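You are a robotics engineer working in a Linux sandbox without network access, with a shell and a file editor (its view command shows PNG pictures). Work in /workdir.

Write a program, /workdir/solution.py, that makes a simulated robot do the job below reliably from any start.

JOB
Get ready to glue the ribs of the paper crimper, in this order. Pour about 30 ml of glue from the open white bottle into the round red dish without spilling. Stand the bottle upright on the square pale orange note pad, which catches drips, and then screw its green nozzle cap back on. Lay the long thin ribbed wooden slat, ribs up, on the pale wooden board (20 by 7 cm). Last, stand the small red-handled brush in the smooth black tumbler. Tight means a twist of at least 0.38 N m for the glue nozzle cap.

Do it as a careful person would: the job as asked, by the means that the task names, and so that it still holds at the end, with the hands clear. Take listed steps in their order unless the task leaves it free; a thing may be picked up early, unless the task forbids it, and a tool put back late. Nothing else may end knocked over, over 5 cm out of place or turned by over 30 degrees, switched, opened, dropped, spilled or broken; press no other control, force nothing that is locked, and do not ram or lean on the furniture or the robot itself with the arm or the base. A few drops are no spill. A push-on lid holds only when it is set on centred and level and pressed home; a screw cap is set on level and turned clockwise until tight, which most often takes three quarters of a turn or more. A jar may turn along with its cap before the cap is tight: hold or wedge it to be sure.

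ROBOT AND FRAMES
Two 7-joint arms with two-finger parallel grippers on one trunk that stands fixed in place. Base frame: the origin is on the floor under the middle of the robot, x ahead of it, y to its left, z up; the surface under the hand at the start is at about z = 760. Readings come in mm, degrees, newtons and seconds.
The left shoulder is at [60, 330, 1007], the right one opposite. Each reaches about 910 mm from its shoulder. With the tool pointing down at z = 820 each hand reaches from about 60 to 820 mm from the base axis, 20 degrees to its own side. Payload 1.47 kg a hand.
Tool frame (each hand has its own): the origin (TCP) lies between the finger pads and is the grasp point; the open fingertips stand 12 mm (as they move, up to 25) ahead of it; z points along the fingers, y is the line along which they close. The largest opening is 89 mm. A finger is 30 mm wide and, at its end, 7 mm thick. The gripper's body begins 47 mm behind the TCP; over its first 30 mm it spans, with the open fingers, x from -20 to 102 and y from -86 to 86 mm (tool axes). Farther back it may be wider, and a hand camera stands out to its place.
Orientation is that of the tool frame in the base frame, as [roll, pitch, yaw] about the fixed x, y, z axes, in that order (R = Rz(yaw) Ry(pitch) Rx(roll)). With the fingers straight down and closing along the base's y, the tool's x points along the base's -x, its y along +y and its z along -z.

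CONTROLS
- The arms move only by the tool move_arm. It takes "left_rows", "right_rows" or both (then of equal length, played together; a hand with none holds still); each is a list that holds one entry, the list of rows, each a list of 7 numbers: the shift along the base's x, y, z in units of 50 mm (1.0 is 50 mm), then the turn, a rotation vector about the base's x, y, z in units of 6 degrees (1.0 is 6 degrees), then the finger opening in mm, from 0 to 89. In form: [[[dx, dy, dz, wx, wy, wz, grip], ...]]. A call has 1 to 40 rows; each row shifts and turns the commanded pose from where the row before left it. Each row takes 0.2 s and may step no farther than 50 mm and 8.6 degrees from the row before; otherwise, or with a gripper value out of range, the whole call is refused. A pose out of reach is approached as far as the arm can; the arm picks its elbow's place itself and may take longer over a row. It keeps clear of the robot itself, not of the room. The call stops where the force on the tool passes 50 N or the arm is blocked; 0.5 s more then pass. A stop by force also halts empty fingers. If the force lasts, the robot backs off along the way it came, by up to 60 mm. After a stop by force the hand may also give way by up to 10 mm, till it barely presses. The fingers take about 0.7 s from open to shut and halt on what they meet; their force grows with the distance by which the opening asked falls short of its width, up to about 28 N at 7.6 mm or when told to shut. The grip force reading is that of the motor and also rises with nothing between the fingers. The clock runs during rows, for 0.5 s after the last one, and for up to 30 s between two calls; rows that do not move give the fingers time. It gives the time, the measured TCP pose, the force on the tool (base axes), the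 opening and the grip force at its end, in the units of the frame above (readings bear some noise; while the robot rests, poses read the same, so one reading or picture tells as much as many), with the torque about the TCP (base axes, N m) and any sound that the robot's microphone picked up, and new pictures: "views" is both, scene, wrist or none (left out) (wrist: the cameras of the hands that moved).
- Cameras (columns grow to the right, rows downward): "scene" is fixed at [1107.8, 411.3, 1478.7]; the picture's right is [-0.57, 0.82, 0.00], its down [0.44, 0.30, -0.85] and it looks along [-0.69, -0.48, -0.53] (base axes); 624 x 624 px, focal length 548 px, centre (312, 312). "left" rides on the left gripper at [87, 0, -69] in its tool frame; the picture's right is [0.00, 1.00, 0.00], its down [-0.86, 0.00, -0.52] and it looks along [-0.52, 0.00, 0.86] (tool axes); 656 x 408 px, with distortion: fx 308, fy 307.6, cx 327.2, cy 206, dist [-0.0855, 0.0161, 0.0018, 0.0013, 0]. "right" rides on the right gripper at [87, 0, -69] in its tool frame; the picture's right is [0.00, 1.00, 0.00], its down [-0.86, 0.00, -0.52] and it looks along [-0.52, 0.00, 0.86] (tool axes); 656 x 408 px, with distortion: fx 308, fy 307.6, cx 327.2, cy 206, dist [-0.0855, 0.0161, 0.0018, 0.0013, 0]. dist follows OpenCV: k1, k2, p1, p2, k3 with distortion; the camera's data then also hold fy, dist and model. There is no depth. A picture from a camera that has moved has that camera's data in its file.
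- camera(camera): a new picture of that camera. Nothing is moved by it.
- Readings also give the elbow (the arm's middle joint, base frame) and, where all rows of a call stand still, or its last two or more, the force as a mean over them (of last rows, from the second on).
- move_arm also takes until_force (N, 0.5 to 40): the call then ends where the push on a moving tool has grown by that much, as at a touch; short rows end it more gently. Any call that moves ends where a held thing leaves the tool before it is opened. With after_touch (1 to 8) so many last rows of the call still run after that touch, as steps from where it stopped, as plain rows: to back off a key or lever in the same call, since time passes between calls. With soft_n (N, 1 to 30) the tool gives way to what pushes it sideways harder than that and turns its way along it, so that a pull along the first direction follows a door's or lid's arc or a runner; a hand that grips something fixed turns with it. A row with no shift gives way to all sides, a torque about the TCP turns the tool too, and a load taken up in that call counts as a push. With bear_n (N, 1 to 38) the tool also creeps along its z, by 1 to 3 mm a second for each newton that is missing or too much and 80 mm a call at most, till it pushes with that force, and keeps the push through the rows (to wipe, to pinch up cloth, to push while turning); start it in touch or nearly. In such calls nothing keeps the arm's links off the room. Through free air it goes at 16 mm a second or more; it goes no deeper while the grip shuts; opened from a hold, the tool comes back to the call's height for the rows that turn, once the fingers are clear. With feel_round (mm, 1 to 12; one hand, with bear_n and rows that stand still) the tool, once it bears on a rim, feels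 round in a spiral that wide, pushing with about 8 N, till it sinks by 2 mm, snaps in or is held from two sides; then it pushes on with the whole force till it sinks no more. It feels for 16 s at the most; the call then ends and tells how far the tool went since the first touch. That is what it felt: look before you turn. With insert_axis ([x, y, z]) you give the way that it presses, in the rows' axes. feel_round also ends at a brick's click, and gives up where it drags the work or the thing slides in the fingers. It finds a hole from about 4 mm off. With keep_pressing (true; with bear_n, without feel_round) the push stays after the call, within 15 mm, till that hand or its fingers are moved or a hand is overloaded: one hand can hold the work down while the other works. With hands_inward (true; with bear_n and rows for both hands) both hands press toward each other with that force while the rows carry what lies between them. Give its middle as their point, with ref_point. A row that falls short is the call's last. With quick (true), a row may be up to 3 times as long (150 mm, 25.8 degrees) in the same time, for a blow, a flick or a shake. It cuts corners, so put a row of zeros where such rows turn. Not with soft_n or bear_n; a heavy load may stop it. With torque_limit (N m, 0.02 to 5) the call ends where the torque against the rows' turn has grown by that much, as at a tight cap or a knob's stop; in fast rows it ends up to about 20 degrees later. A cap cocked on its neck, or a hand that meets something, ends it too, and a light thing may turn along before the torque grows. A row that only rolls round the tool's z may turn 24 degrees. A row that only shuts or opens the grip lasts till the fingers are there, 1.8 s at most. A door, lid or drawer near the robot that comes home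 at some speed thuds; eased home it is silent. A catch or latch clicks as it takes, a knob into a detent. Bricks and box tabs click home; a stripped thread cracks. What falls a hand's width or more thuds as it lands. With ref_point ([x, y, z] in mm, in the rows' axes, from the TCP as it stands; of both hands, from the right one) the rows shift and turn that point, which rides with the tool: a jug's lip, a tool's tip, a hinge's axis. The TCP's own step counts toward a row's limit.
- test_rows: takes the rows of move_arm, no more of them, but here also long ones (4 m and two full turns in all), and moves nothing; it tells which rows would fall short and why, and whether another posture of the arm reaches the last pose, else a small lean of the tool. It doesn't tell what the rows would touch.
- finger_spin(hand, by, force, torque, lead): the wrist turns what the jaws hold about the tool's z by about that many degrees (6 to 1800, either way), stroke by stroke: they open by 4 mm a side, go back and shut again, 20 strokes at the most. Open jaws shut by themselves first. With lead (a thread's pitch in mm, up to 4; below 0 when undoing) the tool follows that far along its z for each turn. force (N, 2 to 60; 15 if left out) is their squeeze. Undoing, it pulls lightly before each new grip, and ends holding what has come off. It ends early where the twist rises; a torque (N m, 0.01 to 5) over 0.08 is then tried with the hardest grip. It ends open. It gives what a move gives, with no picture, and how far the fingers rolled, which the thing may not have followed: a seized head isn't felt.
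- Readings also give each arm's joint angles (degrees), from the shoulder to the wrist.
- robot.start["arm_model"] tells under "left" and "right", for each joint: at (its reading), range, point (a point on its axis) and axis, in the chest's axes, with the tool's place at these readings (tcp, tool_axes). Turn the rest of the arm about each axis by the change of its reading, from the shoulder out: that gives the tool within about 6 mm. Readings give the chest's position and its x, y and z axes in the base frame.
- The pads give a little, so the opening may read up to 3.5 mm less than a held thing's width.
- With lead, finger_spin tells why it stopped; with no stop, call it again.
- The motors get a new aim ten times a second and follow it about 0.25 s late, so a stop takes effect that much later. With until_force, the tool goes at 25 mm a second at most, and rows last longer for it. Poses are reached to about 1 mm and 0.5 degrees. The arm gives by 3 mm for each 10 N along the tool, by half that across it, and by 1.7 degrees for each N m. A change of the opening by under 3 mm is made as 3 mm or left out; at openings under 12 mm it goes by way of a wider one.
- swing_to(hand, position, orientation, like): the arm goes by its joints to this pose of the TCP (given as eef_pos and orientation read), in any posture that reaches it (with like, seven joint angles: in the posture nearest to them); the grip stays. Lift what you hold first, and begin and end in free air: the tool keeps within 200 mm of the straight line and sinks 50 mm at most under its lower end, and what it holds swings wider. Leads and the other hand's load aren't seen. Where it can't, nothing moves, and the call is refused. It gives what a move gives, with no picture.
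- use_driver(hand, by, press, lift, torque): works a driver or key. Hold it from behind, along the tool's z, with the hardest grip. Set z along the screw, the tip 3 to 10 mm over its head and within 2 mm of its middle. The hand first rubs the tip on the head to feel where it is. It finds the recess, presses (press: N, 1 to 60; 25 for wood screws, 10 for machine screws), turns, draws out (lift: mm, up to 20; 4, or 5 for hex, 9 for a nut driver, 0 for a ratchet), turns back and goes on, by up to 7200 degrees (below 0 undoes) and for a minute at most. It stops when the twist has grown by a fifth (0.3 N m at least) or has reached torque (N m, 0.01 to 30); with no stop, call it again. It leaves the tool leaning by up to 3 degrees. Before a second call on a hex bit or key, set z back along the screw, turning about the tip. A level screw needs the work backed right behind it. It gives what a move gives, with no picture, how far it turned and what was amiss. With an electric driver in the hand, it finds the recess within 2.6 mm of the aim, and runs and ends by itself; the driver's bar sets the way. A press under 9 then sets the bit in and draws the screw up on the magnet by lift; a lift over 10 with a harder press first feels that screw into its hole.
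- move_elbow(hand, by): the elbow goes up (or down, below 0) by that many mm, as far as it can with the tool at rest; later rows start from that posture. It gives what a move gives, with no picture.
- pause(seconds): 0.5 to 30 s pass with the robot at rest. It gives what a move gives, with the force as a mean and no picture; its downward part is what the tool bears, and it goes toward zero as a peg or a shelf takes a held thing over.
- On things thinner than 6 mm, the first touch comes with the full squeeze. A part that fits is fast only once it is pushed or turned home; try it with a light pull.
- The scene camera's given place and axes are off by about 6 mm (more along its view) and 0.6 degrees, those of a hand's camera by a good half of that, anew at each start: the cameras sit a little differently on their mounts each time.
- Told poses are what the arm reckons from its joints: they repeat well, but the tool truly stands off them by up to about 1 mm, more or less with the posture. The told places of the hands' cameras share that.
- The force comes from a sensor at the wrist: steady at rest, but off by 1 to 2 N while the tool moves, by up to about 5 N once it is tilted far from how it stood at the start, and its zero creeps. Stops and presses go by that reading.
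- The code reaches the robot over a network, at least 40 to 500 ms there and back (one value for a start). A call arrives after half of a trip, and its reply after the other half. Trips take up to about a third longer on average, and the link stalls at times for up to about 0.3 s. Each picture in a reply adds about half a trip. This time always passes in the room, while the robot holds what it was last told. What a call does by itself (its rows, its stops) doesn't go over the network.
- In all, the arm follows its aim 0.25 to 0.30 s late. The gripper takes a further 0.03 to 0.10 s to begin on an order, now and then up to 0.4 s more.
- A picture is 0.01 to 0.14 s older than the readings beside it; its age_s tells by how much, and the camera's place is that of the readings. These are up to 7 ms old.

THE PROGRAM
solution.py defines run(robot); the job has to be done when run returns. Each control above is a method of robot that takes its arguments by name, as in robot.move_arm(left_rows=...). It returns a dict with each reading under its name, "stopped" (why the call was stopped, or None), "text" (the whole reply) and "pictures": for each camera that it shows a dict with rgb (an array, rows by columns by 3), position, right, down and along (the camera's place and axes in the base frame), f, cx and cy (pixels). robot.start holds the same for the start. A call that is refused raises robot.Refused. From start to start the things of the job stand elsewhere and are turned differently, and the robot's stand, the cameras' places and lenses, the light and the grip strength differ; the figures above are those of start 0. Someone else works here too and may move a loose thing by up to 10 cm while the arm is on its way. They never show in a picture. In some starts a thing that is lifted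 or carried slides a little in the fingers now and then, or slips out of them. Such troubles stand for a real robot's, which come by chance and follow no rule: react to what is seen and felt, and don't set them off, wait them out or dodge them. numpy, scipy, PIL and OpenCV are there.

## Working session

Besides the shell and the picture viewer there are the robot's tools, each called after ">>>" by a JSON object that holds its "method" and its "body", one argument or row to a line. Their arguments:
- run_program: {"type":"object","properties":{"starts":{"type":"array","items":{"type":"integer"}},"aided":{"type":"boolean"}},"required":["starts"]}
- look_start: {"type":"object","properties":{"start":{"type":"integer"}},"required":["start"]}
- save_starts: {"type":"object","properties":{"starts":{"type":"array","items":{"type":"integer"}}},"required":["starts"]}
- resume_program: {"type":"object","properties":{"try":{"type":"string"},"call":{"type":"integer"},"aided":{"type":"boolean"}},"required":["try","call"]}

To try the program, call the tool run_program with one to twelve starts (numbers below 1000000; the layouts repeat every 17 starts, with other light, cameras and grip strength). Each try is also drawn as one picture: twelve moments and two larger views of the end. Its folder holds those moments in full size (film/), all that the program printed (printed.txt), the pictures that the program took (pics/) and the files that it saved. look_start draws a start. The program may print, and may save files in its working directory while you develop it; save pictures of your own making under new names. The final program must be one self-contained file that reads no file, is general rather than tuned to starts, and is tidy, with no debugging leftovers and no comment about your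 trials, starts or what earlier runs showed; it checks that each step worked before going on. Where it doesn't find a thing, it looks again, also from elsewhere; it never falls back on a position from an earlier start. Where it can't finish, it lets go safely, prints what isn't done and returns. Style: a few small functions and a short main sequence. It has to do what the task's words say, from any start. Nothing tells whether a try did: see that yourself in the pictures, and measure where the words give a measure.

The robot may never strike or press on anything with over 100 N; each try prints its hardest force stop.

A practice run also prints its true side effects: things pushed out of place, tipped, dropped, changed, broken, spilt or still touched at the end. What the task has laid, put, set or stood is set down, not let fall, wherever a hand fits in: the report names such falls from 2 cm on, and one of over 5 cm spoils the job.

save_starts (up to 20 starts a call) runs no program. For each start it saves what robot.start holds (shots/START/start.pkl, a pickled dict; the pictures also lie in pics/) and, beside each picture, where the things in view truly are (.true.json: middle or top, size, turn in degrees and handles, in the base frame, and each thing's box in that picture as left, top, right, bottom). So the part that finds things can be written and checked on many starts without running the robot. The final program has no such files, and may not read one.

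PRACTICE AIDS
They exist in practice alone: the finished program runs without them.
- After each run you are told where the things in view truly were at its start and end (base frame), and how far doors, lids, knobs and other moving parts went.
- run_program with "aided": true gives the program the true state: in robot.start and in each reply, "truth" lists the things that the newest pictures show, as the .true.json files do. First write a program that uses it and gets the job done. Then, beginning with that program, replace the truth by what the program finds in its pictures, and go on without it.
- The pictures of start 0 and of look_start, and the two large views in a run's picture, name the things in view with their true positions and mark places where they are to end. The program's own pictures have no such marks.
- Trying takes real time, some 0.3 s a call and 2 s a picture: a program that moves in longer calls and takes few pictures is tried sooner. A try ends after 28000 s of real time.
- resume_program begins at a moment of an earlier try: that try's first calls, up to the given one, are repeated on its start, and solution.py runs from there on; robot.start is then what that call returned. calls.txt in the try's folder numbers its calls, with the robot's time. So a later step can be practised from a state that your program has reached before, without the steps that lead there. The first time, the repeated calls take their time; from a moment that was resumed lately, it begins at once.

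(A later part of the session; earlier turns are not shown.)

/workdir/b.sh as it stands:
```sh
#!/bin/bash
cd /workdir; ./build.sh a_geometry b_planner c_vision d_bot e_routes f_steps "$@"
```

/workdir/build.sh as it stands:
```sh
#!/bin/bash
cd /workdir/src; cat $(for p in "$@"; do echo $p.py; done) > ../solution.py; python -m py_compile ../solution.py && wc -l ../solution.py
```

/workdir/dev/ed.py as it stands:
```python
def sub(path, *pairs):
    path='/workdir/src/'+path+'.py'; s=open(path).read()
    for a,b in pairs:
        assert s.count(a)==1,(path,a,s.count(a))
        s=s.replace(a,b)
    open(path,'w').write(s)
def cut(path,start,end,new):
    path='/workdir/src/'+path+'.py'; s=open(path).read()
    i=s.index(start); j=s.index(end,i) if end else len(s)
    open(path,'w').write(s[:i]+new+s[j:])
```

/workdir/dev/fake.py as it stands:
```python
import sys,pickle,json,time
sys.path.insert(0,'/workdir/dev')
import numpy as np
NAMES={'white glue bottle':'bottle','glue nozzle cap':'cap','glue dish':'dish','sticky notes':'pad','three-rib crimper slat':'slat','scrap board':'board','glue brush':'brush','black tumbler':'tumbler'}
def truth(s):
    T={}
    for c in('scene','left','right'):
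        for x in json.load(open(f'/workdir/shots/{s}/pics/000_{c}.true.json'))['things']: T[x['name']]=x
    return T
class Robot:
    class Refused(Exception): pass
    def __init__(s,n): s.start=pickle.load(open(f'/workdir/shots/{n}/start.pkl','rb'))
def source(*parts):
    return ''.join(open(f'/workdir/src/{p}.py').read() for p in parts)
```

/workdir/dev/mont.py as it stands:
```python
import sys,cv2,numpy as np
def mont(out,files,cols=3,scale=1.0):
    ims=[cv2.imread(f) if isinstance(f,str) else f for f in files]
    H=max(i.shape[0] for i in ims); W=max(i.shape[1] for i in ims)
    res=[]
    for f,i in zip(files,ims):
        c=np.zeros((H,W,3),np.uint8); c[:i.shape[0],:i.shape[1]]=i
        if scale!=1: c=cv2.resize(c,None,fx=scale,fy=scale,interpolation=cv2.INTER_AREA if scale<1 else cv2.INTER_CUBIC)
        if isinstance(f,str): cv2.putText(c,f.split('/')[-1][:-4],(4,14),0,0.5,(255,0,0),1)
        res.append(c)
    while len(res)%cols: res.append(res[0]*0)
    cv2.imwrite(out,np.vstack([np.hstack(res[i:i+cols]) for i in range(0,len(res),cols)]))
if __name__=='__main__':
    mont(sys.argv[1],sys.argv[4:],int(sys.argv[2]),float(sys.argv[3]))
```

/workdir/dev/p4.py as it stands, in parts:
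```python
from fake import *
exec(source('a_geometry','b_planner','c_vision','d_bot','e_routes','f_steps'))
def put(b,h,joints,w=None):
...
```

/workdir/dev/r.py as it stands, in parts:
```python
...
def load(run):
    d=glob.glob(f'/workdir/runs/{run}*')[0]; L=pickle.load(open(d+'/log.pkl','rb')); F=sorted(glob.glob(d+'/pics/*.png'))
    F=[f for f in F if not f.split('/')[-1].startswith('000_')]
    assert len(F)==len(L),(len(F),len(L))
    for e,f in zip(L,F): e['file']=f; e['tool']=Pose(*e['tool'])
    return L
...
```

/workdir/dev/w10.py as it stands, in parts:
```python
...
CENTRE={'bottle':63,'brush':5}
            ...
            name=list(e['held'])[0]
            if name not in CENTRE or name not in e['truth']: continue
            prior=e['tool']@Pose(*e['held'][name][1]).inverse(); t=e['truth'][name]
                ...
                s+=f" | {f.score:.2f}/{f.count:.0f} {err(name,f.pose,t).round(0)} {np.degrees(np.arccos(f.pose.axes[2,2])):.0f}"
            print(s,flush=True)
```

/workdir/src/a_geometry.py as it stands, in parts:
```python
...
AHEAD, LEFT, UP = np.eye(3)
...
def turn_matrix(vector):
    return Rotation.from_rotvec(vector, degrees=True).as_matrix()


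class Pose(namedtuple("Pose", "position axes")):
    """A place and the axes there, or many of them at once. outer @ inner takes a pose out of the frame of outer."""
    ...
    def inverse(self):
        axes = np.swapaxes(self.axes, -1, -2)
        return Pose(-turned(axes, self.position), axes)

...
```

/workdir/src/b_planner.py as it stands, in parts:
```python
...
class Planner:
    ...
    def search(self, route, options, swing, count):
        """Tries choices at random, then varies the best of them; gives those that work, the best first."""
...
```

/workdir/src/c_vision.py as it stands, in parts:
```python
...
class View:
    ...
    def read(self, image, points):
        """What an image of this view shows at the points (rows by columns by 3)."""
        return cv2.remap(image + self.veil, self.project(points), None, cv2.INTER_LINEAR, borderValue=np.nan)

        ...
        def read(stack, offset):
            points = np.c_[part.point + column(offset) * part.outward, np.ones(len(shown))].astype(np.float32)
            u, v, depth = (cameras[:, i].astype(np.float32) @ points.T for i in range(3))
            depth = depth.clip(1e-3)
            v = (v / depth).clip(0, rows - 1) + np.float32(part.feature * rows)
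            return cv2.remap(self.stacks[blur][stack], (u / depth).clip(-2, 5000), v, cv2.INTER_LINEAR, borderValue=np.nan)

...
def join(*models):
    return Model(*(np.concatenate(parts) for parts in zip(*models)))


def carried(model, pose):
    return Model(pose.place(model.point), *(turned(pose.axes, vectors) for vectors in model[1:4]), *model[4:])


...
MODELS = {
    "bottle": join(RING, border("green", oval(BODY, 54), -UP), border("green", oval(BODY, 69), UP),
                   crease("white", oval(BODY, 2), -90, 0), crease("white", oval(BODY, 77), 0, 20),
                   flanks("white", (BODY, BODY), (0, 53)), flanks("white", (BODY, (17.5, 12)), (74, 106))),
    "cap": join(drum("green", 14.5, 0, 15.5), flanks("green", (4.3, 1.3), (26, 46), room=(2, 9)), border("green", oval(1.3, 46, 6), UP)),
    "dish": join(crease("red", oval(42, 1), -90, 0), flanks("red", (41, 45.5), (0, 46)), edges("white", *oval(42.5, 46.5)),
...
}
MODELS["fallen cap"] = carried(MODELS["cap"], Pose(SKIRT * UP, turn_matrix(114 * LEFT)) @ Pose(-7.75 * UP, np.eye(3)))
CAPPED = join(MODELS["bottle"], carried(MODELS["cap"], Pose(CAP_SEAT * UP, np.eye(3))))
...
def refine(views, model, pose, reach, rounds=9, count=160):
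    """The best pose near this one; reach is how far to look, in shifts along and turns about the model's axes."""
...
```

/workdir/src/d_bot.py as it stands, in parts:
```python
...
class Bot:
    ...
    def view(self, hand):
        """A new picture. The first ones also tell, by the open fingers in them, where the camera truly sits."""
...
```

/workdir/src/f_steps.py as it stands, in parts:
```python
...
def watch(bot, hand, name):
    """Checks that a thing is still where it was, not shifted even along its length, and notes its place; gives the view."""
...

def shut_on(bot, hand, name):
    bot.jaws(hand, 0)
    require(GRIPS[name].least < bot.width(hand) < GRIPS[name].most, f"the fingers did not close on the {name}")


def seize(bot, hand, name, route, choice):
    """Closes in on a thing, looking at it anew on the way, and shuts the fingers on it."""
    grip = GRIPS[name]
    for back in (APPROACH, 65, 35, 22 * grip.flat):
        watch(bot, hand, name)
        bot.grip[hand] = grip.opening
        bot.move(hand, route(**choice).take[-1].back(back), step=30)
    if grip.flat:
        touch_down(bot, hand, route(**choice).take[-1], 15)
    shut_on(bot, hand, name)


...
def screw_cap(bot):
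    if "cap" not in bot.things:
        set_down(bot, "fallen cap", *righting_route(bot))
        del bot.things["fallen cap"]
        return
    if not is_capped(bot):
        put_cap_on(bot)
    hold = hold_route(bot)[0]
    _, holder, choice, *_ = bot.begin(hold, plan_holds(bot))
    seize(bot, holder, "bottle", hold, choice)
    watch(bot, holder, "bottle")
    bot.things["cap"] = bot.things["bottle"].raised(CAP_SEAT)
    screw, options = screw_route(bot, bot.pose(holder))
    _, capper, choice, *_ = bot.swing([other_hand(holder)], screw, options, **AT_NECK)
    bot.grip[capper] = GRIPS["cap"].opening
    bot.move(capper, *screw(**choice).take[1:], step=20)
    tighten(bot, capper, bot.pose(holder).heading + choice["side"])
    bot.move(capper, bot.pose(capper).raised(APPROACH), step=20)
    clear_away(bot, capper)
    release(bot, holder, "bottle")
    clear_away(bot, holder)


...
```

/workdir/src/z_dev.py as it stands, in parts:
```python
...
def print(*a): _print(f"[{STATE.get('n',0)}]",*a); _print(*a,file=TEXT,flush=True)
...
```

```bash
cd /workdir; grep -v " find " runs/038_start221/log.txt | cut -c1-210; echo; grep -E "regard|touch_down|watch" runs/038_start223/log.txt | tail -22| cut -c1-210
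```

```text
[ 18 t=  27.4] survey bottle score 0.54/430 moved [-0.3, 0.2, 0.0] [0.0, 0.0, -2.0] err [0.5, 1.2, 0.0] yaw -6 tilt 0/0
[ 18 t=  27.4] stand_brush/take/swing plan 0.4 right {'side': 180, 'lean': 10, 'heading': -140} [85.0, -71.0, -43.0, 145.0, -33.0, 91.0, -46.0]
[ 20 t=  59.5] stand_brush/take/seize/watch brush score 0.59/30 moved [-1.4, -0.6, 0.0] [0.0, 0.0, 0.0] err [0.1, 2.9, 0.0] yaw 0 tilt 0/0
[ 20 t=  59.5] stand_brush/take/seize/watch brush score 0.59/30 moved [-1.5, -0.6, 0.0] [0.0, 0.0, 0.0] err [0.1, 3.0, 0.0] yaw 0 tilt 0/0
[ 22 t=  62.0] stand_brush/take/seize/watch brush score 0.53/23 moved [1.5, 0.1, 0.0] [0.0, 0.0, 0.0] err [0.6, 1.6, 0.0] yaw 0 tilt 0/0
[ 22 t=  62.0] stand_brush/take/seize/watch brush score 0.53/23 moved [1.5, 0.1, 0.0] [0.0, 0.0, 0.0] err [0.7, 1.5, 0.0] yaw 1 tilt 0/0
[ 24 t=  63.8] stand_brush/take/seize/watch brush score 0.53/23 moved [0.3, -0.6, 0.0] [0.0, 0.0, -0.0] err [0.2, 1.1, 0.0] yaw 0 tilt 0/0
[ 24 t=  63.8] stand_brush/take/seize/watch brush score 0.53/23 moved [0.3, -0.6, 0.0] [0.0, 0.0, -0.0] err [0.2, 1.1, 0.0] yaw 0 tilt 0/0
[ 26 t=  65.5] stand_brush/take/seize/watch brush score 0.04/25 moved [13.4, 2.3, 0.0] [0.0, 0.0, -0.0] err [-53.5, 5.1, 0.0] yaw 3 tilt 0/0
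[ 26 t=  65.5] stand_brush/take/seize/watch brush score 0.04/25 moved [13.5, 2.0, 0.0] [0.0, 0.0, 0.0] err [-53.7, 5.0, 0.0] yaw 4 tilt 0/0
Beginning again: the brush is not where it was.
[ 52 t= 101.2] survey bottle score 0.51/441 moved [-0.1, 0.1, 0.0] [0.0, 0.0, -4.0] err [0.1, 1.4, 0.0] yaw -13 tilt 0/0
[ 52 t= 101.2] stand_brush/take/swing plan 0.5 right {'side': 0, 'lean': 10, 'heading': -150} [30.0, -36.0, -16.0, 141.0, 1.0, 73.0, 92.0]
[ 54 t= 133.8] stand_brush/take/seize/watch brush score 0.56/30 moved [-0.3, -2.1, 0.0] [0.0, 0.0, 0.0] err [-2.0, 0.1, -0.0] yaw -0 tilt 0/0
[ 54 t= 133.8] stand_brush/take/seize/watch brush score 0.56/30 moved [-0.3, -2.1, 0.0] [0.0, 0.0, 0.0] err [-2.0, 0.1, -0.0] yaw -0 tilt 0/0
[ 56 t= 136.2] stand_brush/take/seize/watch brush score 0.56/30 moved [-1.5, 0.5, 0.0] [0.0, 0.0, -0.0] err [-1.9, 1.7, -0.0] yaw -1 tilt 0/0
[ 56 t= 136.2] stand_brush/take/seize/watch brush score 0.56/30 moved [-1.5, 0.5, 0.0] [0.0, 0.0, -0.0] err [-1.9, 1.6, -0.0] yaw -0 tilt 0/0
[ 58 t= 138.1] stand_brush/take/seize/watch brush score 0.56/30 moved [-0.0, -0.0, 0.0] [0.0, 0.0, -0.0] err [-2.0, 1.7, -0.0] yaw -1 tilt 0/0
[ 58 t= 138.1] stand_brush/take/seize/watch brush score 0.56/30 moved [-0.0, 0.1, 0.0] [0.0, 0.0, 0.0] err [-1.9, 1.7, -0.0] yaw -0 tilt 0/0
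[ 60 t= 140.0] stand_brush/take/seize/watch brush score 0.53/30 moved [0.7, 0.2, 0.0] [0.0, 0.0, 0.0] err [-1.6, 1.1, -0.0] yaw -0 tilt 0/0
[ 60 t= 140.0] stand_brush/take/seize/watch brush score 0.53/30 moved [0.8, 0.2, 0.0] [0.0, 0.0, 0.0] err [-1.6, 1.0, -0.0] yaw -0 tilt 0/0
[ 63 t= 145.8] stand_brush/take/seize/touch_down/play right [346.4, -221.5, 786.5] [-180.0, 9.8, -75.2] F [-0.2, -1.0, 0.8] T [0.07, -0.05, -0.01] w 35.7 the force on the tool changed by
[ 64 t= 147.2] stand_brush/take/seize/shut_on/jaws right [346.4, -221.3, 787.6] [-180.0, 9.9, -75.2] F [-0.8, -0.8, 2.5] T [0.04, -0.05, 0.0] w 14.1 
[ 66 t= 154.5] stand_brush/stand_by/swing plan 1.0 left {'heading': -60, 'pitch': 50, 'distance': 330} [26.0, -93.0, -65.0, 152.0, -7.0, 67.0, -65.0]
[ 67 t= 157.5] POSTURE stand_brush/stand_by/swing/begin left [26.0, -93.0, -65.0, 152.0, -7.0, 67.0, -65.0] -> [17.0, -74.0, -61.0, 152.0, 12.0, 68.0, -83.0]
[ 68 t= 157.5] stand_brush/watch tumbler score 0.47/29 moved [-1.6, 2.2, 0.0] [0.0, 0.0, -1.0] err [-1.7, 5.0, -0.5] yaw -0 tilt 0/0
[ 68 t= 157.5] stand_brush/watch tumbler score 0.47/29 moved [-1.4, 2.6, 0.0] [0.0, 0.0, -0.0] err [-1.5, 5.4, -0.5] yaw -0 tilt 0/0
[ 69 t= 157.5] stand_brush/regard/regard brush score 0.35/30 moved [5.7, 0.4, 1.1] [0.0, 0.0, 0.0] err [-3.3, -1.3, 4.4] yaw -18 tilt 90/90
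[ 69 t= 157.5] stand_brush/regard/regard brush score 0.42/30 moved [-3.0, 0.1, 6.5] [-0.0, -6.0, 0.0] err [-7.7, -4.3, -4.7] yaw -18 tilt 96/90
Beginning again: test.
[ 74 t= 165.3] unload/put_back/set_down/take plan 1.5 right {'turn': 20, 'height': 250} [27.0, 14.0, 44.0, 116.0, -120.0, 50.0, 128.0]
[ 77 t= 175.0] unload/put_back/set_down/touch_down/play right [363.3, -219.4, 789.4] [180.0, 16.0, -55.5] F [-0.2, -0.6, 0.2] T [0.08, -0.04, -0.03] w 14.1 the force on the tool changed by
Putting the brush back: the right hand met something too soon.
[ 88 t= 191.7] POSTURE survey/go_to/swing/begin left [38.0, -0.0, 14.0, 115.0, -23.0, 42.0, 46.0] -> [47.0, -0.0, 5.0, 115.0, -23.0, 42.0, 46.0]
[ 96 t= 204.2] survey bottle score 0.56/404 moved [-0.0, 0.0, 0.0] [0.0, 0.0, 1.0] err [0.8, 2.9, 0.0] yaw 1 tilt 0/0
[ 96 t= 204.2] stand_brush/take plan 0.0 right {'side': 180, 'lean': 10, 'heading': -160} [30.0, -27.0, -17.0, 132.0, 8.0, 79.0, 69.0]
[ 98 t= 240.0] stand_brush/stand_by/swing plan 1.0 left {'heading': -80, 'pitch': 50, 'distance': 330} [53.0, -80.0, -73.0, 129.0, -2.0, 79.0, -79.0]
[ 99 t= 243.2] POSTURE stand_brush/stand_by/swing/begin left [53.0, -80.0, -73.0, 129.0, -2.0, 79.0, -79.0] -> [49.0, -67.0, -74.0, 128.0, 8.0, 80.0, -90.0]
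[100 t= 243.2] stand_brush/watch tumbler score 0.50/28 moved [0.4, 2.4, 0.0] [0.0, 0.0, 0.0] err [-0.2, 5.8, -0.5] yaw -0 tilt 0/0
[100 t= 243.2] stand_brush/watch tumbler score 0.50/28 moved [0.5, 2.3, 0.0] [0.0, 0.0, 0.0] err [-0.1, 5.7, -0.5] yaw 0 tilt 0/0
[101 t= 243.2] stand_brush/regard/regard brush score 0.35/30 moved [1.7, 0.1, 1.3] [0.0, 0.0, 0.0] err [-10.9, -3.0, -2.1] yaw 1 tilt 90/84
[101 t= 243.2] stand_brush/regard/regard brush score 0.36/30 moved [-1.6, 0.1, 0.1] [-0.0, 0.0, -0.0] err [-9.7, -2.6, -5.5] yaw 1 tilt 89/84
[104 t= 256.8] stand_brush/touch_down/play right [406.2, 244.3, 894.1] [-179.9, -74.1, 19.9] F [0.0, 0.0, 0.5] T [0.0, -0.02, 0.0] w 14.1 the force on the tool changed by
[105 t= 256.8] stand_brush/watch tumbler score 0.39/28 moved [0.9, -4.4, 0.0] [0.0, 0.0, -0.0] err [0.8, 1.5, -0.5] yaw 0 tilt 0/0
[105 t= 256.8] stand_brush/watch tumbler score 0.39/28 moved [1.0, -4.4, 0.0] [0.0, 0.0, -0.0] err [0.8, 1.4, -0.5] yaw 0 tilt 0/0
[122 t= 283.8] survey/go_to/swing plan 2.0 right {'heading': 20} [57.0, -51.0, 4.0, 147.0, -18.0, 62.0, 45.0]
[130 t= 295.3] survey bottle score 0.54/406 moved [-0.4, 0.3, 0.0] [0.0, 0.0, -4.0] err [0.7, 1.4, 0.0] yaw -8 tilt 0/0
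Done, with about 2 ml of glue in the dish.

[ 71 t= 164.1] stand_brush/take/seize/watch brush score 0.53/25 moved [1.8, 1.0, 0.0] [0.0, 0.0, 0.0] err [0.0, 0.8, -0.0] yaw 0 tilt 0/0
[ 71 t= 164.1] stand_brush/take/seize/watch brush score 0.52/23 moved [0.2, 1.0, 0.0] [0.0, 0.0, 0.0] err [1.2, -0.2, -0.0] yaw 0 tilt 0/0
[ 73 t= 165.6] stand_brush/take/seize/watch brush score 0.53/23 moved [-1.3, -0.3, 0.0] [0.0, 0.0, -0.0] err [1.2, 0.2, -0.0] yaw 0 tilt 0/0
[ 73 t= 165.6] stand_brush/take/seize/watch brush score 0.53/23 moved [-1.3, -0.3, 0.0] [0.0, 0.0, 0.0] err [1.2, 0.2, -0.0] yaw 0 tilt 0/0
[ 75 t= 167.0] stand_brush/take/seize/watch brush score 0.00/22 moved [-6.7, -0.4, 0.0] [0.0, 0.0, 0.0] err [-23.3, -45.6, -0.0] yaw 2 tilt 0/0
[ 75 t= 167.0] stand_brush/take/seize/watch brush score 0.02/30 moved [47.6, -1.2, 0.0] [0.0, 0.0, 0.0] err [-65.2, -11.1, -0.0] yaw 2 tilt 0/0
[103 t= 232.7] stand_brush/take/seize/watch brush score 0.56/30 moved [0.9, 2.4, 0.0] [0.0, 0.0, -0.0] err [-1.4, -0.8, -0.0] yaw -0 tilt 0/0
[103 t= 232.7] stand_brush/take/seize/watch brush score 0.56/30 moved [0.8, 2.4, 0.0] [0.0, 0.0, -0.0] err [-1.4, -0.9, -0.0] yaw 0 tilt 0/0
[105 t= 234.7] stand_brush/take/seize/watch brush score 0.55/30 moved [-1.9, -0.8, 0.0] [0.0, 0.0, -0.0] err [0.5, -1.4, -0.0] yaw -0 tilt 0/0
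[105 t= 234.7] stand_brush/take/seize/watch brush score 0.55/30 moved [-1.8, -0.8, 0.0] [0.0, 0.0, -0.0] err [0.5, -1.4, -0.0] yaw -0 tilt 0/0
[107 t= 236.1] stand_brush/take/seize/watch brush score 0.55/30 moved [-0.6, -0.3, 0.0] [0.0, 0.0, 0.0] err [1.1, -1.6, -0.0] yaw 0 tilt 0/0
[107 t= 236.1] stand_brush/take/seize/watch brush score 0.55/30 moved [-0.5, -0.3, 0.0] [0.0, 0.0, 0.0] err [1.1, -1.6, -0.0] yaw 0 tilt 0/0
[109 t= 237.5] stand_brush/take/seize/watch brush score 0.51/30 moved [-0.0, -0.3, 0.0] [0.0, 0.0, -0.0] err [1.4, -1.4, -0.0] yaw -0 tilt 0/0
[109 t= 237.5] stand_brush/take/seize/watch brush score 0.50/30 moved [1.2, -0.3, 0.0] [0.0, 0.0, -0.0] err [0.4, -0.6, -0.0] yaw -0 tilt 0/0
[112 t= 242.4] stand_brush/take/seize/touch_down/play right [408.3, -273.7, 786.5] [-180.0, 9.9, 138.7] F [0.0, 0.0, -0.1] T [0.0, 0.01, 0.0] w 36.0 the force on the tool changed by
[117 t= 253.2] stand_brush/watch tumbler score 0.49/28 moved [1.5, 1.8, 0.0] [0.0, 0.0, -1.0] err [-0.6, 1.6, -0.5] yaw 0 tilt 0/0
[117 t= 253.2] stand_brush/watch tumbler score 0.49/28 moved [1.7, 2.1, 0.0] [0.0, 0.0, -1.0] err [-0.3, 1.8, -0.5] yaw 0 tilt 0/0
[118 t= 253.2] stand_brush/regard/regard brush score 0.32/30 moved [3.8, 0.4, -0.6] [0.0, 0.0, 0.0] err [0.4, -1.8, 1.2] yaw -67 tilt 90/90
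[118 t= 253.2] stand_brush/regard/regard brush score 0.32/30 moved [-0.6, 0.2, 0.5] [-0.0, -2.0, 0.0] err [1.1, -2.6, -3.3] yaw -67 tilt 92/90
[121 t= 263.8] stand_brush/touch_down/play right [516.9, 58.3, 897.9] [178.9, -80.3, 110.9] F [-1.0, -0.2, 0.1] T [0.02, 0.02, -0.1] w 14.0 the force on the tool changed by
[122 t= 263.8] stand_brush/watch tumbler score 0.40/28 moved [0.0, -0.8, 0.0] [0.0, 0.0, 1.0] err [-0.6, 0.8, -0.5] yaw 0 tilt 0/0
[122 t= 263.8] stand_brush/watch tumbler score 0.40/28 moved [0.2, -0.9, 0.0] [0.0, 0.0, 0.0] err [-0.4, 0.7, -0.5] yaw -0 tilt 0/0
```

```bash
cd /workdir/dev; export OMP_NUM_THREADS=1 OPENBLAS_NUM_THREADS=1; python - <<'E'
from ed import *
sub('c_vision',
('''MODELS["fallen cap"] =''','''MODELS["brush"] = join(MODELS["brush"], carried(MODELS["brush"], Pose(10 * UP, turn_matrix(180 * AHEAD))))
MODELS["fallen cap"] ='''))
sub('f_steps',
('''    shut_on(bot, hand, name)


def take(''','''    shut_on(bot, hand, name)
    watch(bot, hand, name)


def take('''),
('''    watch(bot, holder, "bottle")
''',''),
('"""Closes in on a thing, looking at it anew on the way, and shuts the fingers on it."""','"""Closes in on a thing and shuts the fingers on it, looking at it anew at every stage."""'))
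s=open('w10.py').read().replace("if name not in CENTRE","if name!='brush'").replace("            print(s,flush=True)","            print(s,'masked %.2f/%d'%refine([view(e)],MODELS[name],prior,(9,9,0,0,0,3))[1:],flush=True)")
open('w10.py','w').write(s)
E
python w10.py
```

```text
029 210 348 brush  true tilt 90 prior [-1. -2. -1.] | 0.35/30 [ 0. -1. -5.] 90 | 0.36/60 [-1. -2. -3.] 90 masked 0.34/26
029 212 314 brush  true tilt 90 prior [-3.  0. -2.] | 0.36/30 [-2.  0. -6.] 90 | 0.36/60 [ 1. -0. -4.] 88 masked 0.31/28
029 213 326 brush  true tilt 90 prior [-1.  0. -3.] | 0.34/30 [-1.  0. -6.] 90 | 0.37/60 [ 2. -0. -3.] 88 masked 0.33/28
034 209 302 brush  true tilt 96 prior [-3. -9. -3.] | 0.34/30 [-3. -7. -6.] 100 | 0.37/60 [-1. -1. -4.] 97 masked 0.24/30
034 211 313 brush  true tilt 93 prior [-4. -5. -3.] | 0.32/30 [-2. -4. -1.] 90 | 0.27/60 [ 2.  3. -4.] 90 masked 0.27/27
034 214 299 brush  true tilt 90 prior [-1. -3. -3.] | 0.30/30 [-0. -1. -7.] 90 | 0.32/60 [-0. -2. -6.] 90 masked 0.22/26
034 219 323 brush  true tilt 90 prior [ 1. -3.  2.] | 0.51/23 [ 1. -1.  1.] 90 | 0.62/53 [0. 1. 1.] 90 masked 0.48/21
037 221 275 brush  true tilt 89 prior [ 0.  1. -1.] | 0.33/27 [2. 6. 6.] 90 | 0.53/60 [-0. -1. -0.] 90 masked 0.31/28
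037 221 308 brush  true tilt 89 prior [-1.  7.  6.] | 0.36/27 [ 0. 11.  9.] 90 | 0.52/57 [ 0.  6. -4.] 90 masked 0.34/26
037 221 339 brush  true tilt 89 prior [5. 8. 9.] | 0.37/27 [ 6. 10.  9.] 90 | 0.51/55 [ 2.  5. -0.] 85 masked 0.37/23
037 221 372 brush  true tilt 89 prior [-3. 11. 10.] | 0.38/27 [-3. 11. 12.] 90 | 0.41/60 [1. 2. 2.] 90 masked 0.38/24
037 221 403 brush  true tilt 89 prior [ 5. 11. 12.] | 0.38/27 [ 4. 11. 11.] 90 | 0.36/57 [ 4.  8. 10.] 90 masked 0.37/23
037 221 434 brush  true tilt 89 prior [-4. 11. 10.] | 0.39/27 [-3. 11. 11.] 90 | 0.40/60 [-0.  2.  2.] 90 masked 0.39/23
037 221 465 brush  true tilt 89 prior [-5. 11. 11.] | 0.38/27 [-5. 11. 11.] 90 | 0.40/60 [0. 2. 2.] 90 masked 0.37/25
037 222 315 brush  true tilt 90 prior [-2.  0.  1.] | 0.51/23 [3. 4. 3.] 90 | 0.51/51 [-0.  1.  1.] 90 masked 0.47/21
037 224 305 brush  true tilt 90 prior [-2. -2.  0.] | 0.52/23 [-0. -0.  3.] 90 | 0.53/53 [ 0.  1. -0.] 93 masked 0.49/23
038 221 69 brush  true tilt 90 prior [-2. -1. -1.] | 0.42/30 [-8. -4. -4.] 96 | 0.30/54 [ 1.  0. -9.] 90 masked 0.35/26
038 221 101 brush  true tilt 84 prior [-10.  -3.  -4.] | 0.35/30 [-11.  -3.  -2.] 90 | 0.24/60 [-10.  -2.  -5.] 90 masked 0.30/27
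038 223 35 brush  true tilt 90 prior [-3.  1. -0.] | 0.46/23 [-1.  0. -0.] 90 | 0.35/53 [-1.  1. -0.] 90 masked 0.46/23
038 223 118 brush  true tilt 90 prior [ 1. -2. -3.] | 0.33/30 [ 0. -2.  3.] 90 | 0.50/60 [-0.  2. -1.] 90 masked 0.33/30
038 225 35 brush  true tilt 92 prior [-4.  0. -3.] | 0.24/30 [ 1. -1. -2.] 90 | 0.25/60 [ 2. -1. -3.] 90 masked 0.22/26
038 225 84 brush  true tilt 91 prior [ 0.  4. -1.] | 0.51/23 [ 0. -1.  3.] 90 | 0.50/51 [0. 0. 1.] 90 masked 0.50/21
038 227 35 brush  true tilt 92 prior [ 0. -3.  1.] | 0.53/23 [ 0. -1.  3.] 90 | 0.60/51 [ 1. -2.  1.] 90 masked 0.50/21
038 227 84 brush  true tilt 90 prior [ 0. -3.  2.] | 0.52/23 [ 0. -1.  2.] 90 | 0.60/53 [-0.  2.  3.] 90 masked 0.44/23
```

```bash
cd /workdir/dev; export OMP_NUM_THREADS=1 OPENBLAS_NUM_THREADS=1; cat > w13.py <<'E'
from r import *
import os
for p in sorted(glob.glob('/workdir/runs/*/log.pkl')):
    run=os.path.basename(os.path.dirname(p))
    if int(run[:3])<29: continue
    try: L=load(run)
    except Exception: continue
    for e in L:
        if 'regard' in e['tag'] and 'brush' in e['held'] and not(run=='037_start221' and e['n']>280):
            prior=e['tool']@Pose(*e['held']['brush'][1]).inverse(); v=view(e); s=''
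            for d in (0,-30,30,-50,50):
                pr=prior@Pose(d*AHEAD,np.eye(3))
                f,w=(refine([v],MODELS['brush'],pr,(a,9,0,0,0,3),count=240) for a in (9,61))
                s+=f" | {d}: {f.score:.2f} {w.score:.2f} {(pr.inverse()@w.pose).position[0]:4.0f}"
            print(run,e['n'],s,flush=True)
E
python w13.py; cd ..; ./b.sh z_dev
```

```text
029_start210 348  | 0: 0.34 0.35    3 | -30: 0.27 0.35   33 | 30: 0.29 0.35  -27 | -50: 0.19 0.35   53 | 50: 0.22 0.33  -47
029_start212 314  | 0: 0.33 0.34   -1 | -30: 0.31 0.31   29 | 30: 0.25 0.31  -31 | -50: 0.23 0.32   49 | 50: 0.25 0.32  -47
029_start213 326  | 0: 0.35 0.31   -1 | -30: 0.23 0.35   29 | 30: 0.25 0.31  -31 | -50: 0.22 0.32   49 | 50: 0.25 0.34  -51
034_start209 302  | 0: 0.24 0.28   40 | -30: 0.14 0.25   71 | 30: 0.25 0.27   11 | -50: 0.10 0.28   90 | 50: 0.28 0.28  -10
034_start211 313  | 0: 0.30 0.35   27 | -30: 0.14 0.34   57 | 30: 0.35 0.34   -3 | -50: 0.12 0.34   77 | 50: 0.35 0.33  -22
034_start214 299  | 0: 0.30 0.25    7 | -30: 0.21 0.28   29 | 30: 0.27 0.24  -31 | -50: 0.20 0.29   49 | 50: 0.14 0.29  -51
034_start219 323  | 0: 0.48 0.49   -2 | -30: 0.22 0.49   28 | 30: 0.25 0.49  -32 | -50: 0.18 0.49   48 | 50: 0.24 0.49  -52
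037_start221 275  | 0: 0.32 0.33  -17 | -30: 0.33 0.33   13 | 30: 0.33 0.32  -34 | -50: 0.30 0.33   33 | 50: 0.27 0.33  -54
037_start222 315  | 0: 0.47 0.46   -1 | -30: 0.43 0.46   29 | 30: 0.22 0.47  -31 | -50: 0.16 0.47   49 | 50: 0.27 0.46  -51
037_start224 305  | 0: 0.49 0.48   -0 | -30: 0.21 0.48   30 | 30: 0.26 0.48  -30 | -50: 0.16 0.48   50 | 50: 0.26 0.48  -50
038_start221 69  | 0: 0.34 0.35    4 | -30: 0.27 0.35   34 | 30: 0.32 0.34  -26 | -50: 0.19 0.35   54 | 50: 0.20 0.35  -46
038_start221 101  | 0: 0.29 0.36   -1 | -30: 0.26 0.36   29 | 30: 0.23 0.36  -31 | -50: 0.24 0.36   49 | 50: 0.25 0.36  -51
038_start223 35  | 0: 0.46 0.47   -1 | -30: 0.19 0.47   29 | 30: 0.27 0.47  -31 | -50: 0.19 0.47   49 | 50: 0.27 0.47  -51
038_start223 118  | 0: 0.34 0.33    6 | -30: 0.22 0.33   36 | 30: 0.30 0.33  -24 | -50: 0.16 0.33   56 | 50: 0.21 0.33  -44
038_start225 35  | 0: 0.21 0.23    4 | -30: 0.16 0.22   35 | 30: 0.22 0.20  -14 | -50: 0.14 0.21   55 | 50: 0.12 0.20  -34
038_start225 84  | 0: 0.50 0.50   -0 | -30: 0.25 0.50   30 | 30: 0.20 0.50  -30 | -50: 0.17 0.50   50 | 50: 0.22 0.50  -50
038_start227 35  | 0: 0.50 0.51    0 | -30: 0.22 0.51   30 | 30: 0.23 0.51  -30 | -50: 0.16 0.51   50 | 50: 0.22 0.51  -50
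038_start227 84  | 0: 0.44 0.48   -2 | -30: 0.25 0.48   28 | 30: 0.20 0.48  -32 | -50: 0.19 0.48   48 | 50: 0.24 0.48  -52
1428 ../solution.py
```

>>> {"method": "run_program", "body": {
  "starts": [223,225,227,229],
  "aided": true
}}

```text
start 223: the program ran to its end; ended at 500 s after 309 calls; force stops 0; side effects: none; picture: runs/039_start223/film.png
truly, at the start (base frame, mm): white glue bottle middle [696.0, 71.0, 823.0], turned 165.0 degrees; glue dish middle [310.0, 55.0, 783.0], turned -45.0 degrees; sticky notes middle [356.0, -150.0, 765.0], turned -145.0 degrees; three-rib crimper slat middle [642.0, -54.0, 762.0], turned 169.0 degrees; scrap board middle [602.0, -236.0, 766.0], turned 78.0 degrees; glue brush middle [409.0, -345.0, 765.0], turned 140.0 degrees; black tumbler middle [510.0, 76.0, 823.0], turned 175.0 degrees; glue nozzle cap middle [460.0, -50.0, 783.0], turned 90.0 degrees; stapler arm middle [585.0, 272.0, 801.0], turned to -0.0 degrees (shut 0.0, open 9.0); stapler middle [585.0, 270.0, 776.0], turned 98.0 degrees
truly, at the end (base frame, mm): white glue bottle middle [356.0, -148.0, 833.0], turned 101.0 degrees; glue dish middle [310.0, 55.0, 783.0], turned -45.0 degrees; sticky notes middle [356.0, -150.0, 765.0], turned -145.0 degrees; three-rib crimper slat middle [602.0, -237.0, 774.0], turned -102.0 degrees; scrap board middle [603.0, -236.0, 766.0], turned 78.0 degrees; glue brush middle [511.0, 60.0, 847.0], turned -83.0 degrees; black tumbler middle [510.0, 76.0, 823.0], turned 175.0 degrees; glue stick cap middle [480.0, 480.0, 842.0], turned 90.0 degrees; glue stick middle [480.0, 480.0, 804.0], turned 90.0 degrees; bone folder middle [390.0, 530.0, 763.0], turned 90.0 degrees; yardstick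 middle [320.0, 650.0, 761.0], turned 90.0 degrees; spring clamp arm middle [432.0, 699.0, 773.0], turned to -0.0 degrees (shut 0.0, open 36.0); finished prop bag middle [550.0, -600.0, 783.0]; glue nozzle cap middle [356.0, -148.0, 907.0], turned 179.0 degrees; spring clamp middle [463.0, 695.0, 773.0], turned 90.0 degrees
truly, parts that move: stapler arm turns from 0 (shut) to 9 (open) degrees: -0 at the start, -0 to -0 on the way, -0 at the end; binder clip handle turns from 0 (shut) to 42 (open) degrees: -0 at the start, -0 to -0 on the way, -0 at the end; binder clip handle turns from 0 (shut) to 42 (open) degrees: -0 at the start, -0 to -0 on the way, -0 at the end; spring clamp arm turns from 0 (shut) to 36 (open) degrees: -0 at the start, -0 to -0 on the way, -0 at the end; left glasses arm turns from 0 (shut) to 72 (open) degrees: 0 at the start, 0 to 0 on the way, 0 at the end; binder clip handle turns from 0 (shut) to 42 (open) degrees: -0 at the start, -0 to -0 on the way, -0 at the end
[309] Done, with about 31 ml of glue in the dish.

start 225: the program ran to its end; ended at 494 s after 317 calls; force stops 0; side effects: none; picture: runs/039_start225/film.png
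truly, at the start (base frame, mm): white glue bottle middle [524.0, 4.0, 823.0], turned -23.0 degrees; glue dish middle [346.0, 260.0, 783.0], turned -112.0 degrees; sticky notes middle [348.0, 133.0, 765.0], turned -125.0 degrees; three-rib crimper slat middle [641.0, -245.0, 762.0], turned -90.0 degrees; scrap board middle [508.0, -302.0, 766.0], turned 61.0 degrees; glue brush middle [323.0, -260.0, 765.0], turned 93.0 degrees; black tumbler middle [731.0, 127.0, 823.0], turned -14.0 degrees; stapler arm middle [535.0, 272.0, 801.0], turned to -0.0 degrees (shut 0.0, open 9.0); glue nozzle cap middle [410.0, -50.0, 783.0], turned 90.0 degrees; stapler middle [535.0, 270.0, 776.0], turned 98.0 degrees; glue stick cap middle [430.0, 480.0, 842.0], turned 90.0 degrees; eraser middle [640.0, 220.0, 766.0], turned 120.0 degrees
truly, at the end (base frame, mm): white glue bottle middle [348.0, 135.0, 833.0], turned 53.0 degrees; glue dish middle [346.0, 260.0, 783.0], turned -112.0 degrees; sticky notes middle [348.0, 134.0, 765.0], turned -125.0 degrees; three-rib crimper slat middle [510.0, -301.0, 774.0], turned -119.0 degrees; scrap board middle [508.0, -302.0, 766.0], turned 61.0 degrees; glue brush middle [719.0, 114.0, 847.0], turned -120.0 degrees; black tumbler middle [731.0, 127.0, 823.0], turned -14.0 degrees; glue stick cap middle [430.0, 480.0, 842.0], turned 90.0 degrees; glue stick middle [430.0, 480.0, 804.0], turned 90.0 degrees; bone folder middle [340.0, 530.0, 763.0], turned 90.0 degrees; finished prop bag middle [500.0, -600.0, 783.0]; yardstick middle [270.0, 650.0, 761.0], turned 90.0 degrees; spring clamp arm middle [382.0, 699.0, 773.0], turned to -0.0 degrees (shut 0.0, open 36.0); spring clamp middle [413.0, 695.0, 773.0], turned 90.0 degrees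; glue nozzle cap middle [348.0, 135.0, 907.0], turned -172.0 degrees; stapler arm middle [535.0, 272.0, 801.0], turned to -0.0 degrees (shut 0.0, open 9.0)
truly, parts that move: stapler arm turns from 0 (shut) to 9 (open) degrees: -0 at the start, -0 to -0 on the way, -0 at the end; binder clip handle turns from 0 (shut) to 42 (open) degrees: -0 at the start, -0 to -0 on the way, -0 at the end; binder clip handle turns from 0 (shut) to 42 (open) degrees: -0 at the start, -0 to -0 on the way, -0 at the end; left glasses arm turns from 0 (shut) to 72 (open) degrees: 0 at the start, 0 to 0 on the way, 0 at the end; spring clamp arm turns from 0 (shut) to 36 (open) degrees: -0 at the start, -0 to -0 on the way, -0 at the end; binder clip handle turns from 0 (shut) to 42 (open) degrees: -0 at the start, -0 to -0 on the way, -0 at the end
[317] Done, with about 31 ml of glue in the dish.

start 227: the program ran to its end; ended at 493 s after 310 calls; force stops 0; side effects: none; picture: runs/039_start227/film.png
truly, at the start (base frame, mm): white glue bottle middle [367.0, 136.0, 823.0], turned 113.0 degrees; glue dish middle [401.0, 401.0, 783.0], turned -158.0 degrees; sticky notes middle [257.0, -21.0, 765.0], turned -27.0 degrees; three-rib crimper slat middle [668.0, -90.0, 762.0], turned 84.0 degrees; scrap board middle [526.0, -296.0, 766.0], turned 118.0 degrees; glue brush middle [345.0, -223.0, 765.0], turned -119.0 degrees; black tumbler middle [556.0, 125.0, 823.0], turned 1.0 degrees; glue nozzle cap middle [410.0, 0.0, 783.0], turned 90.0 degrees; stapler arm middle [535.0, 322.0, 801.0], turned to -0.0 degrees (shut 0.0, open 9.0)
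truly, at the end (base frame, mm): white glue bottle middle [255.0, -24.0, 833.0], turned 87.0 degrees; glue dish middle [401.0, 401.0, 783.0], turned -158.0 degrees; sticky notes middle [257.0, -21.0, 765.0], turned -27.0 degrees; three-rib crimper slat middle [525.0, -299.0, 774.0], turned -62.0 degrees; scrap board middle [526.0, -296.0, 766.0], turned 118.0 degrees; glue brush middle [564.0, 125.0, 842.0], turned -17.0 degrees; black tumbler middle [556.0, 126.0, 823.0], turned 1.0 degrees; glue stick cap middle [430.0, 530.0, 842.0], turned 90.0 degrees; glue stick middle [430.0, 530.0, 804.0], turned 90.0 degrees; bone folder middle [340.0, 580.0, 763.0], turned 90.0 degrees; finished prop bag middle [500.0, -550.0, 783.0]; yardstick middle [270.0, 700.0, 761.0], turned 90.0 degrees; stapler arm middle [535.0, 322.0, 801.0], turned to -0.0 degrees (shut 0.0, open 9.0); spring clamp arm middle [382.0, 749.0, 773.0], turned to -0.0 degrees (shut 0.0, open 36.0); stapler middle [535.0, 320.0, 776.0], turned 98.0 degrees; spring clamp middle [412.0, 745.0, 773.0], turned 90.0 degrees
truly, parts that move: stapler arm turns from 0 (shut) to 9 (open) degrees: -0 at the start, -0 to -0 on the way, -0 at the end; binder clip handle turns from 0 (shut) to 42 (open) degrees: -0 at the start, -0 to -0 on the way, -0 at the end; binder clip handle turns from 0 (shut) to 42 (open) degrees: -0 at the start, -0 to -0 on the way, -0 at the end; spring clamp arm turns from 0 (shut) to 36 (open) degrees: -0 at the start, -0 to -0 on the way, -0 at the end; binder clip handle turns from 0 (shut) to 42 (open) degrees: -0 at the start, -0 to -0 on the way, -0 at the end
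[310] Done, with about 31 ml of glue in the dish.

start 229: the program ran to its end; ended at 625 s after 353 calls; force stops 0; side effects: none; picture: runs/039_start229/film.png
truly, at the start (base frame, mm): white glue bottle middle [603.0, -241.0, 823.0], turned -153.0 degrees; glue dish middle [463.0, 152.0, 783.0], turned -92.0 degrees; sticky notes middle [306.0, 88.0, 765.0], turned 94.0 degrees; three-rib crimper slat middle [678.0, -273.0, 762.0], turned -91.0 degrees; scrap board middle [559.0, -381.0, 766.0], turned 130.0 degrees; glue brush middle [332.0, -168.0, 765.0], turned 67.0 degrees; black tumbler middle [720.0, 56.0, 823.0], turned -123.0 degrees; glue nozzle cap middle [460.0, -100.0, 783.0], turned 90.0 degrees
truly, at the end (base frame, mm): white glue bottle middle [305.0, 90.0, 833.0], turned -35.0 degrees; glue dish middle [463.0, 152.0, 783.0], turned -92.0 degrees; sticky notes middle [307.0, 88.0, 765.0], turned 94.0 degrees; three-rib crimper slat middle [560.0, -380.0, 774.0], turned 130.0 degrees; scrap board middle [559.0, -381.0, 766.0], turned 130.0 degrees; glue brush middle [713.0, 42.0, 847.0], turned -128.0 degrees; black tumbler middle [720.0, 56.0, 823.0], turned -123.0 degrees; glue stick cap middle [480.0, 430.0, 842.0], turned 90.0 degrees; glue stick middle [480.0, 430.0, 804.0], turned 90.0 degrees; bone folder middle [390.0, 480.0, 763.0], turned 90.0 degrees; yardstick middle [320.0, 600.0, 761.0], turned 90.0 degrees; spring clamp arm middle [432.0, 649.0, 773.0], turned to -0.0 degrees (shut 0.0, open 36.0); spring clamp middle [463.0, 645.0, 773.0], turned 90.0 degrees; finished prop bag middle [550.0, -650.0, 783.0]
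truly, parts that move: stapler arm turns from 0 (shut) to 9 (open) degrees: -0 at the start, -0 to -0 on the way, -0 at the end; binder clip handle turns from 0 (shut) to 42 (open) degrees: -0 at the start, -0 to -0 on the way, -0 at the end; binder clip handle turns from 0 (shut) to 42 (open) degrees: -0 at the start, -0 to -0 on the way, -0 at the end; left glasses arm turns from 0 (shut) to 72 (open) degrees: 0 at the start, 0 to 0 on the way, 0 at the end; spring clamp arm turns from 0 (shut) to 36 (open) degrees: -0 at the start, -0 to -0 on the way, -0 at the end; binder clip handle turns from 0 (shut) to 42 (open) degrees: -0 at the start, -0 to -0 on the way, -0 at the end
[182] Beginning again: the arm has no posture for the way.
[353] Done, with about 31 ml of glue in the dish.
```

```bash
cd /workdir; cat > dev/s2.py <<'E'
import sys,re,glob
# brief digest of a run's log: post-grasp checks, stops, odd things
for f in sorted(glob.glob(f'/workdir/runs/{sys.argv[1]}*/log.txt')):
    L=open(f).read().split('\n'); print('==',f.split('/')[-2]); out=[]
    for i,l in enumerate(L):
        if 'seize/shut_on' in l and 'watch' in L[i+1]:
            out.append(re.search(r'watch (\D+) score (\S+)',L[i+1])[0][6:].replace(' score','')+'~'+re.search(r'score ([\d.-]+)',L[i+2])[1])
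    print('  after grasp:',out)
    print('  rim landings:',sum('put_cap_on/play' in l for l in L),' strokes:',[ (round(eval(re.search(r' T (\[.*?\])',l)[1])[2],2)) for l in L if 'stroke/play' in l and 'move' not in l],' glue:',[l.split('glue ')[1].split()[0] for l in L if '] glue ' in l][-5:])
    for l in L:
        if 'REFUSED' in l or l.startswith(('Begin','Putt','Not','Trace')) or re.search(r' plan ([4-9]|\d\d)\.',l): print('  ',l[:200])
E
python dev/s2.py 039; grep -v " find " runs/039_start229/log.txt | sed -n '/put_cap_on\/take\/swing/,/Beginning/p' | tail -12 | cut -c1-220
```

```text
== 039_start223
  after grasp: ['bottle 0.43/34~0.42', 'cap 0.41/24~0.41', 'bottle 0.43/84~0.43', 'slat 0.67/55~0.68', 'brush 0.37/30~0.37']
  rim landings: 1  strokes: [0.04, 0.04, -0.18, -0.19]  glue: ['23.6', '25.4', '27.2', '29.0', '30.8']
   [ 18 t=  25.8] pour_glue/take/swing plan 4.4 left {'side': 0, 'skew': -30, 'pitch': 35, 'spout': -150, 'stand': -110} [111.0, -34.0, -91.0, 131.0, 6.0, 3.0, -49.0]
   [164 t= 236.7] screw_cap/plan_holds plan 6.6 left {'side': 180, 'skew': 20, 'pitch': 18} [106.0, -7.0, -25.0, 164.0, 39.0, -55.0, -17.0]
== 039_start225
  after grasp: ['bottle 0.19/25~0.22', 'cap 0.45/23~0.45', 'bottle 0.32/72~0.34', 'slat 0.64/50~0.63', 'brush 0.44/30~0.44']
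  rim landings: 4  strokes: [0.02, 0.02, -0.28, -0.18]  glue: ['22.7', '25.4', '28.1', '29.9', '30.8']
   [174 t= 239.8] screw_cap/plan_holds plan 5.1 left {'side': 180, 'skew': -5, 'pitch': 18} [108.0, -58.0, -96.0, 109.0, 10.0, 94.0, -107.0]
   [174 t= 239.8] screw_cap/plan_holds plan 4.4 right {'side': 180} [17.0, 20.0, 50.0, 91.0, -15.0, 76.0, -25.0]
== 039_start227
  after grasp: ['bottle 0.15/28~0.17', 'cap 0.36/23~0.36', 'bottle 0.36/77~0.38', 'slat 0.28/53~0.27', 'brush 0.47/21~0.47']
  rim landings: 1  strokes: [0.02, 0.02, -0.19, -0.05]  glue: ['23.6', '24.5', '27.2', '29.0', '29.9']
== 039_start229
  after grasp: ['bottle 0.25/25~0.24', 'cap 0.43/23~0.43', 'bottle 0.30/73~0.33', 'bottle 0.31/75~0.35', 'slat 0.46/50~0.46', 'brush 0.42/29~0.41']
  rim landings: 1  strokes: [0.04, 0.04, -0.17, -0.14]  glue: ['23.6', '24.5', '27.2', '29.0', '30.8']
   [170 t= 257.0] screw_cap/plan_holds plan 8.2 left {'side': 0, 'skew': 25, 'pitch': 18} [-2.0, 64.0, 58.0, 53.0, 4.0, 139.0, -123.0]
   [170 t= 257.0] screw_cap/plan_holds plan 4.2 right {'side': 180} [-52.0, -3.0, 110.0, 108.0, 3.0, 71.0, 20.0]
   [170 t= 257.0] screw_cap/plan_holds plan 10.9 left {'side': 180, 'skew': 20, 'pitch': 18} [37.0, -34.0, 79.0, 159.0, 131.0, -54.0, -44.0]
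   [170 t= 257.0] screw_cap/plan_holds plan 4.7 right {'side': 180, 'skew': 15, 'pitch': 15} [43.0, 76.0, 98.0, 106.0, -119.0, 163.0, 133.0]
   [170 t= 257.0] screw_cap/plan_holds plan 5.7 left {'side': 0} [-17.0, -43.0, 47.0, 132.0, 30.0, 81.0, 44.0]
   [182 t= 270.1] REFUSED screw_cap/swing/begin swing_to was refused: it found no way there; nothing moved
   Beginning again: the arm has no posture for the way.
   [208 t= 308.7] screw_cap/plan_holds plan 6.4 left {'side': 0, 'skew': 20, 'pitch': 18} [16.0, 55.0, 18.0, 48.0, 20.0, 145.0, -144.0]
   [208 t= 308.7] screw_cap/plan_holds plan 12.3 left {'side': 180, 'skew': 25, 'pitch': 15} [45.0, -99.0, 80.0, 172.0, 18.0, 55.0, 65.0]
[174 t= 264.7] screw_cap/seize/watch bottle score 0.60/100 moved [0.9, -1.1, 0.0] [0.0, 0.0, 0.0] err [-0.8, 1.2, -0.0] yaw -0 tilt 0/0
[174 t= 264.7] screw_cap/seize/watch bottle score 0.60/100 moved [0.8, -1.1, 0.0] [0.0, 0.0, 0.0] err [-0.7, 1.1, -0.0] yaw 0 tilt 0/0
[176 t= 266.1] screw_cap/seize/watch bottle score 0.54/99 moved [-1.3, -0.3, 0.0] [0.0, 0.0, -1.0] err [0.5, 0.7, -0.0] yaw -1 tilt 0/0
[176 t= 266.1] screw_cap/seize/watch bottle score 0.54/99 moved [-1.5, -0.3, 0.0] [0.0, 0.0, -1.0] err [0.6, 0.6, -0.0] yaw -1 tilt 0/0
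[178 t= 267.4] screw_cap/seize/watch bottle score 0.46/93 moved [-0.9, 0.1, 0.0] [0.0, 0.0, -1.0] err [1.2, 0.2, -0.0] yaw -2 tilt 0/0
[178 t= 267.4] screw_cap/seize/watch bottle score 0.46/93 moved [-1.0, 0.1, 0.0] [0.0, 0.0, -0.0] err [1.2, 0.1, -0.0] yaw -2 tilt 0/0
[180 t= 270.1] screw_cap/seize/shut_on/jaws right [312.5, 84.2, 821.9] [179.8, -75.0, 144.8] F [0.0, 0.9, -1.2] T [0.05, 0.13, 0.1] w 39.9 
[181 t= 270.1] screw_cap/seize/watch bottle score 0.30/73 moved [-0.1, -0.4, 0.0] [0.0, 0.0, -2.0] err [1.5, -0.5, -0.0] yaw -4 tilt 0/0
[181 t= 270.1] screw_cap/seize/watch bottle score 0.33/72 moved [1.4, -0.4, 0.0] [0.0, 0.0, -1.0] err [0.3, 0.3, -0.0] yaw -3 tilt 0/0
[181 t= 270.1] screw_cap/swing plan 1.1 left {'side': 180} [-17.0, -42.0, 47.0, 133.0, 30.0, 81.0, 26.0]
[182 t= 270.1] REFUSED screw_cap/swing/begin swing_to was refused: it found no way there; nothing moved
Beginning again: the arm has no posture for the way.
```

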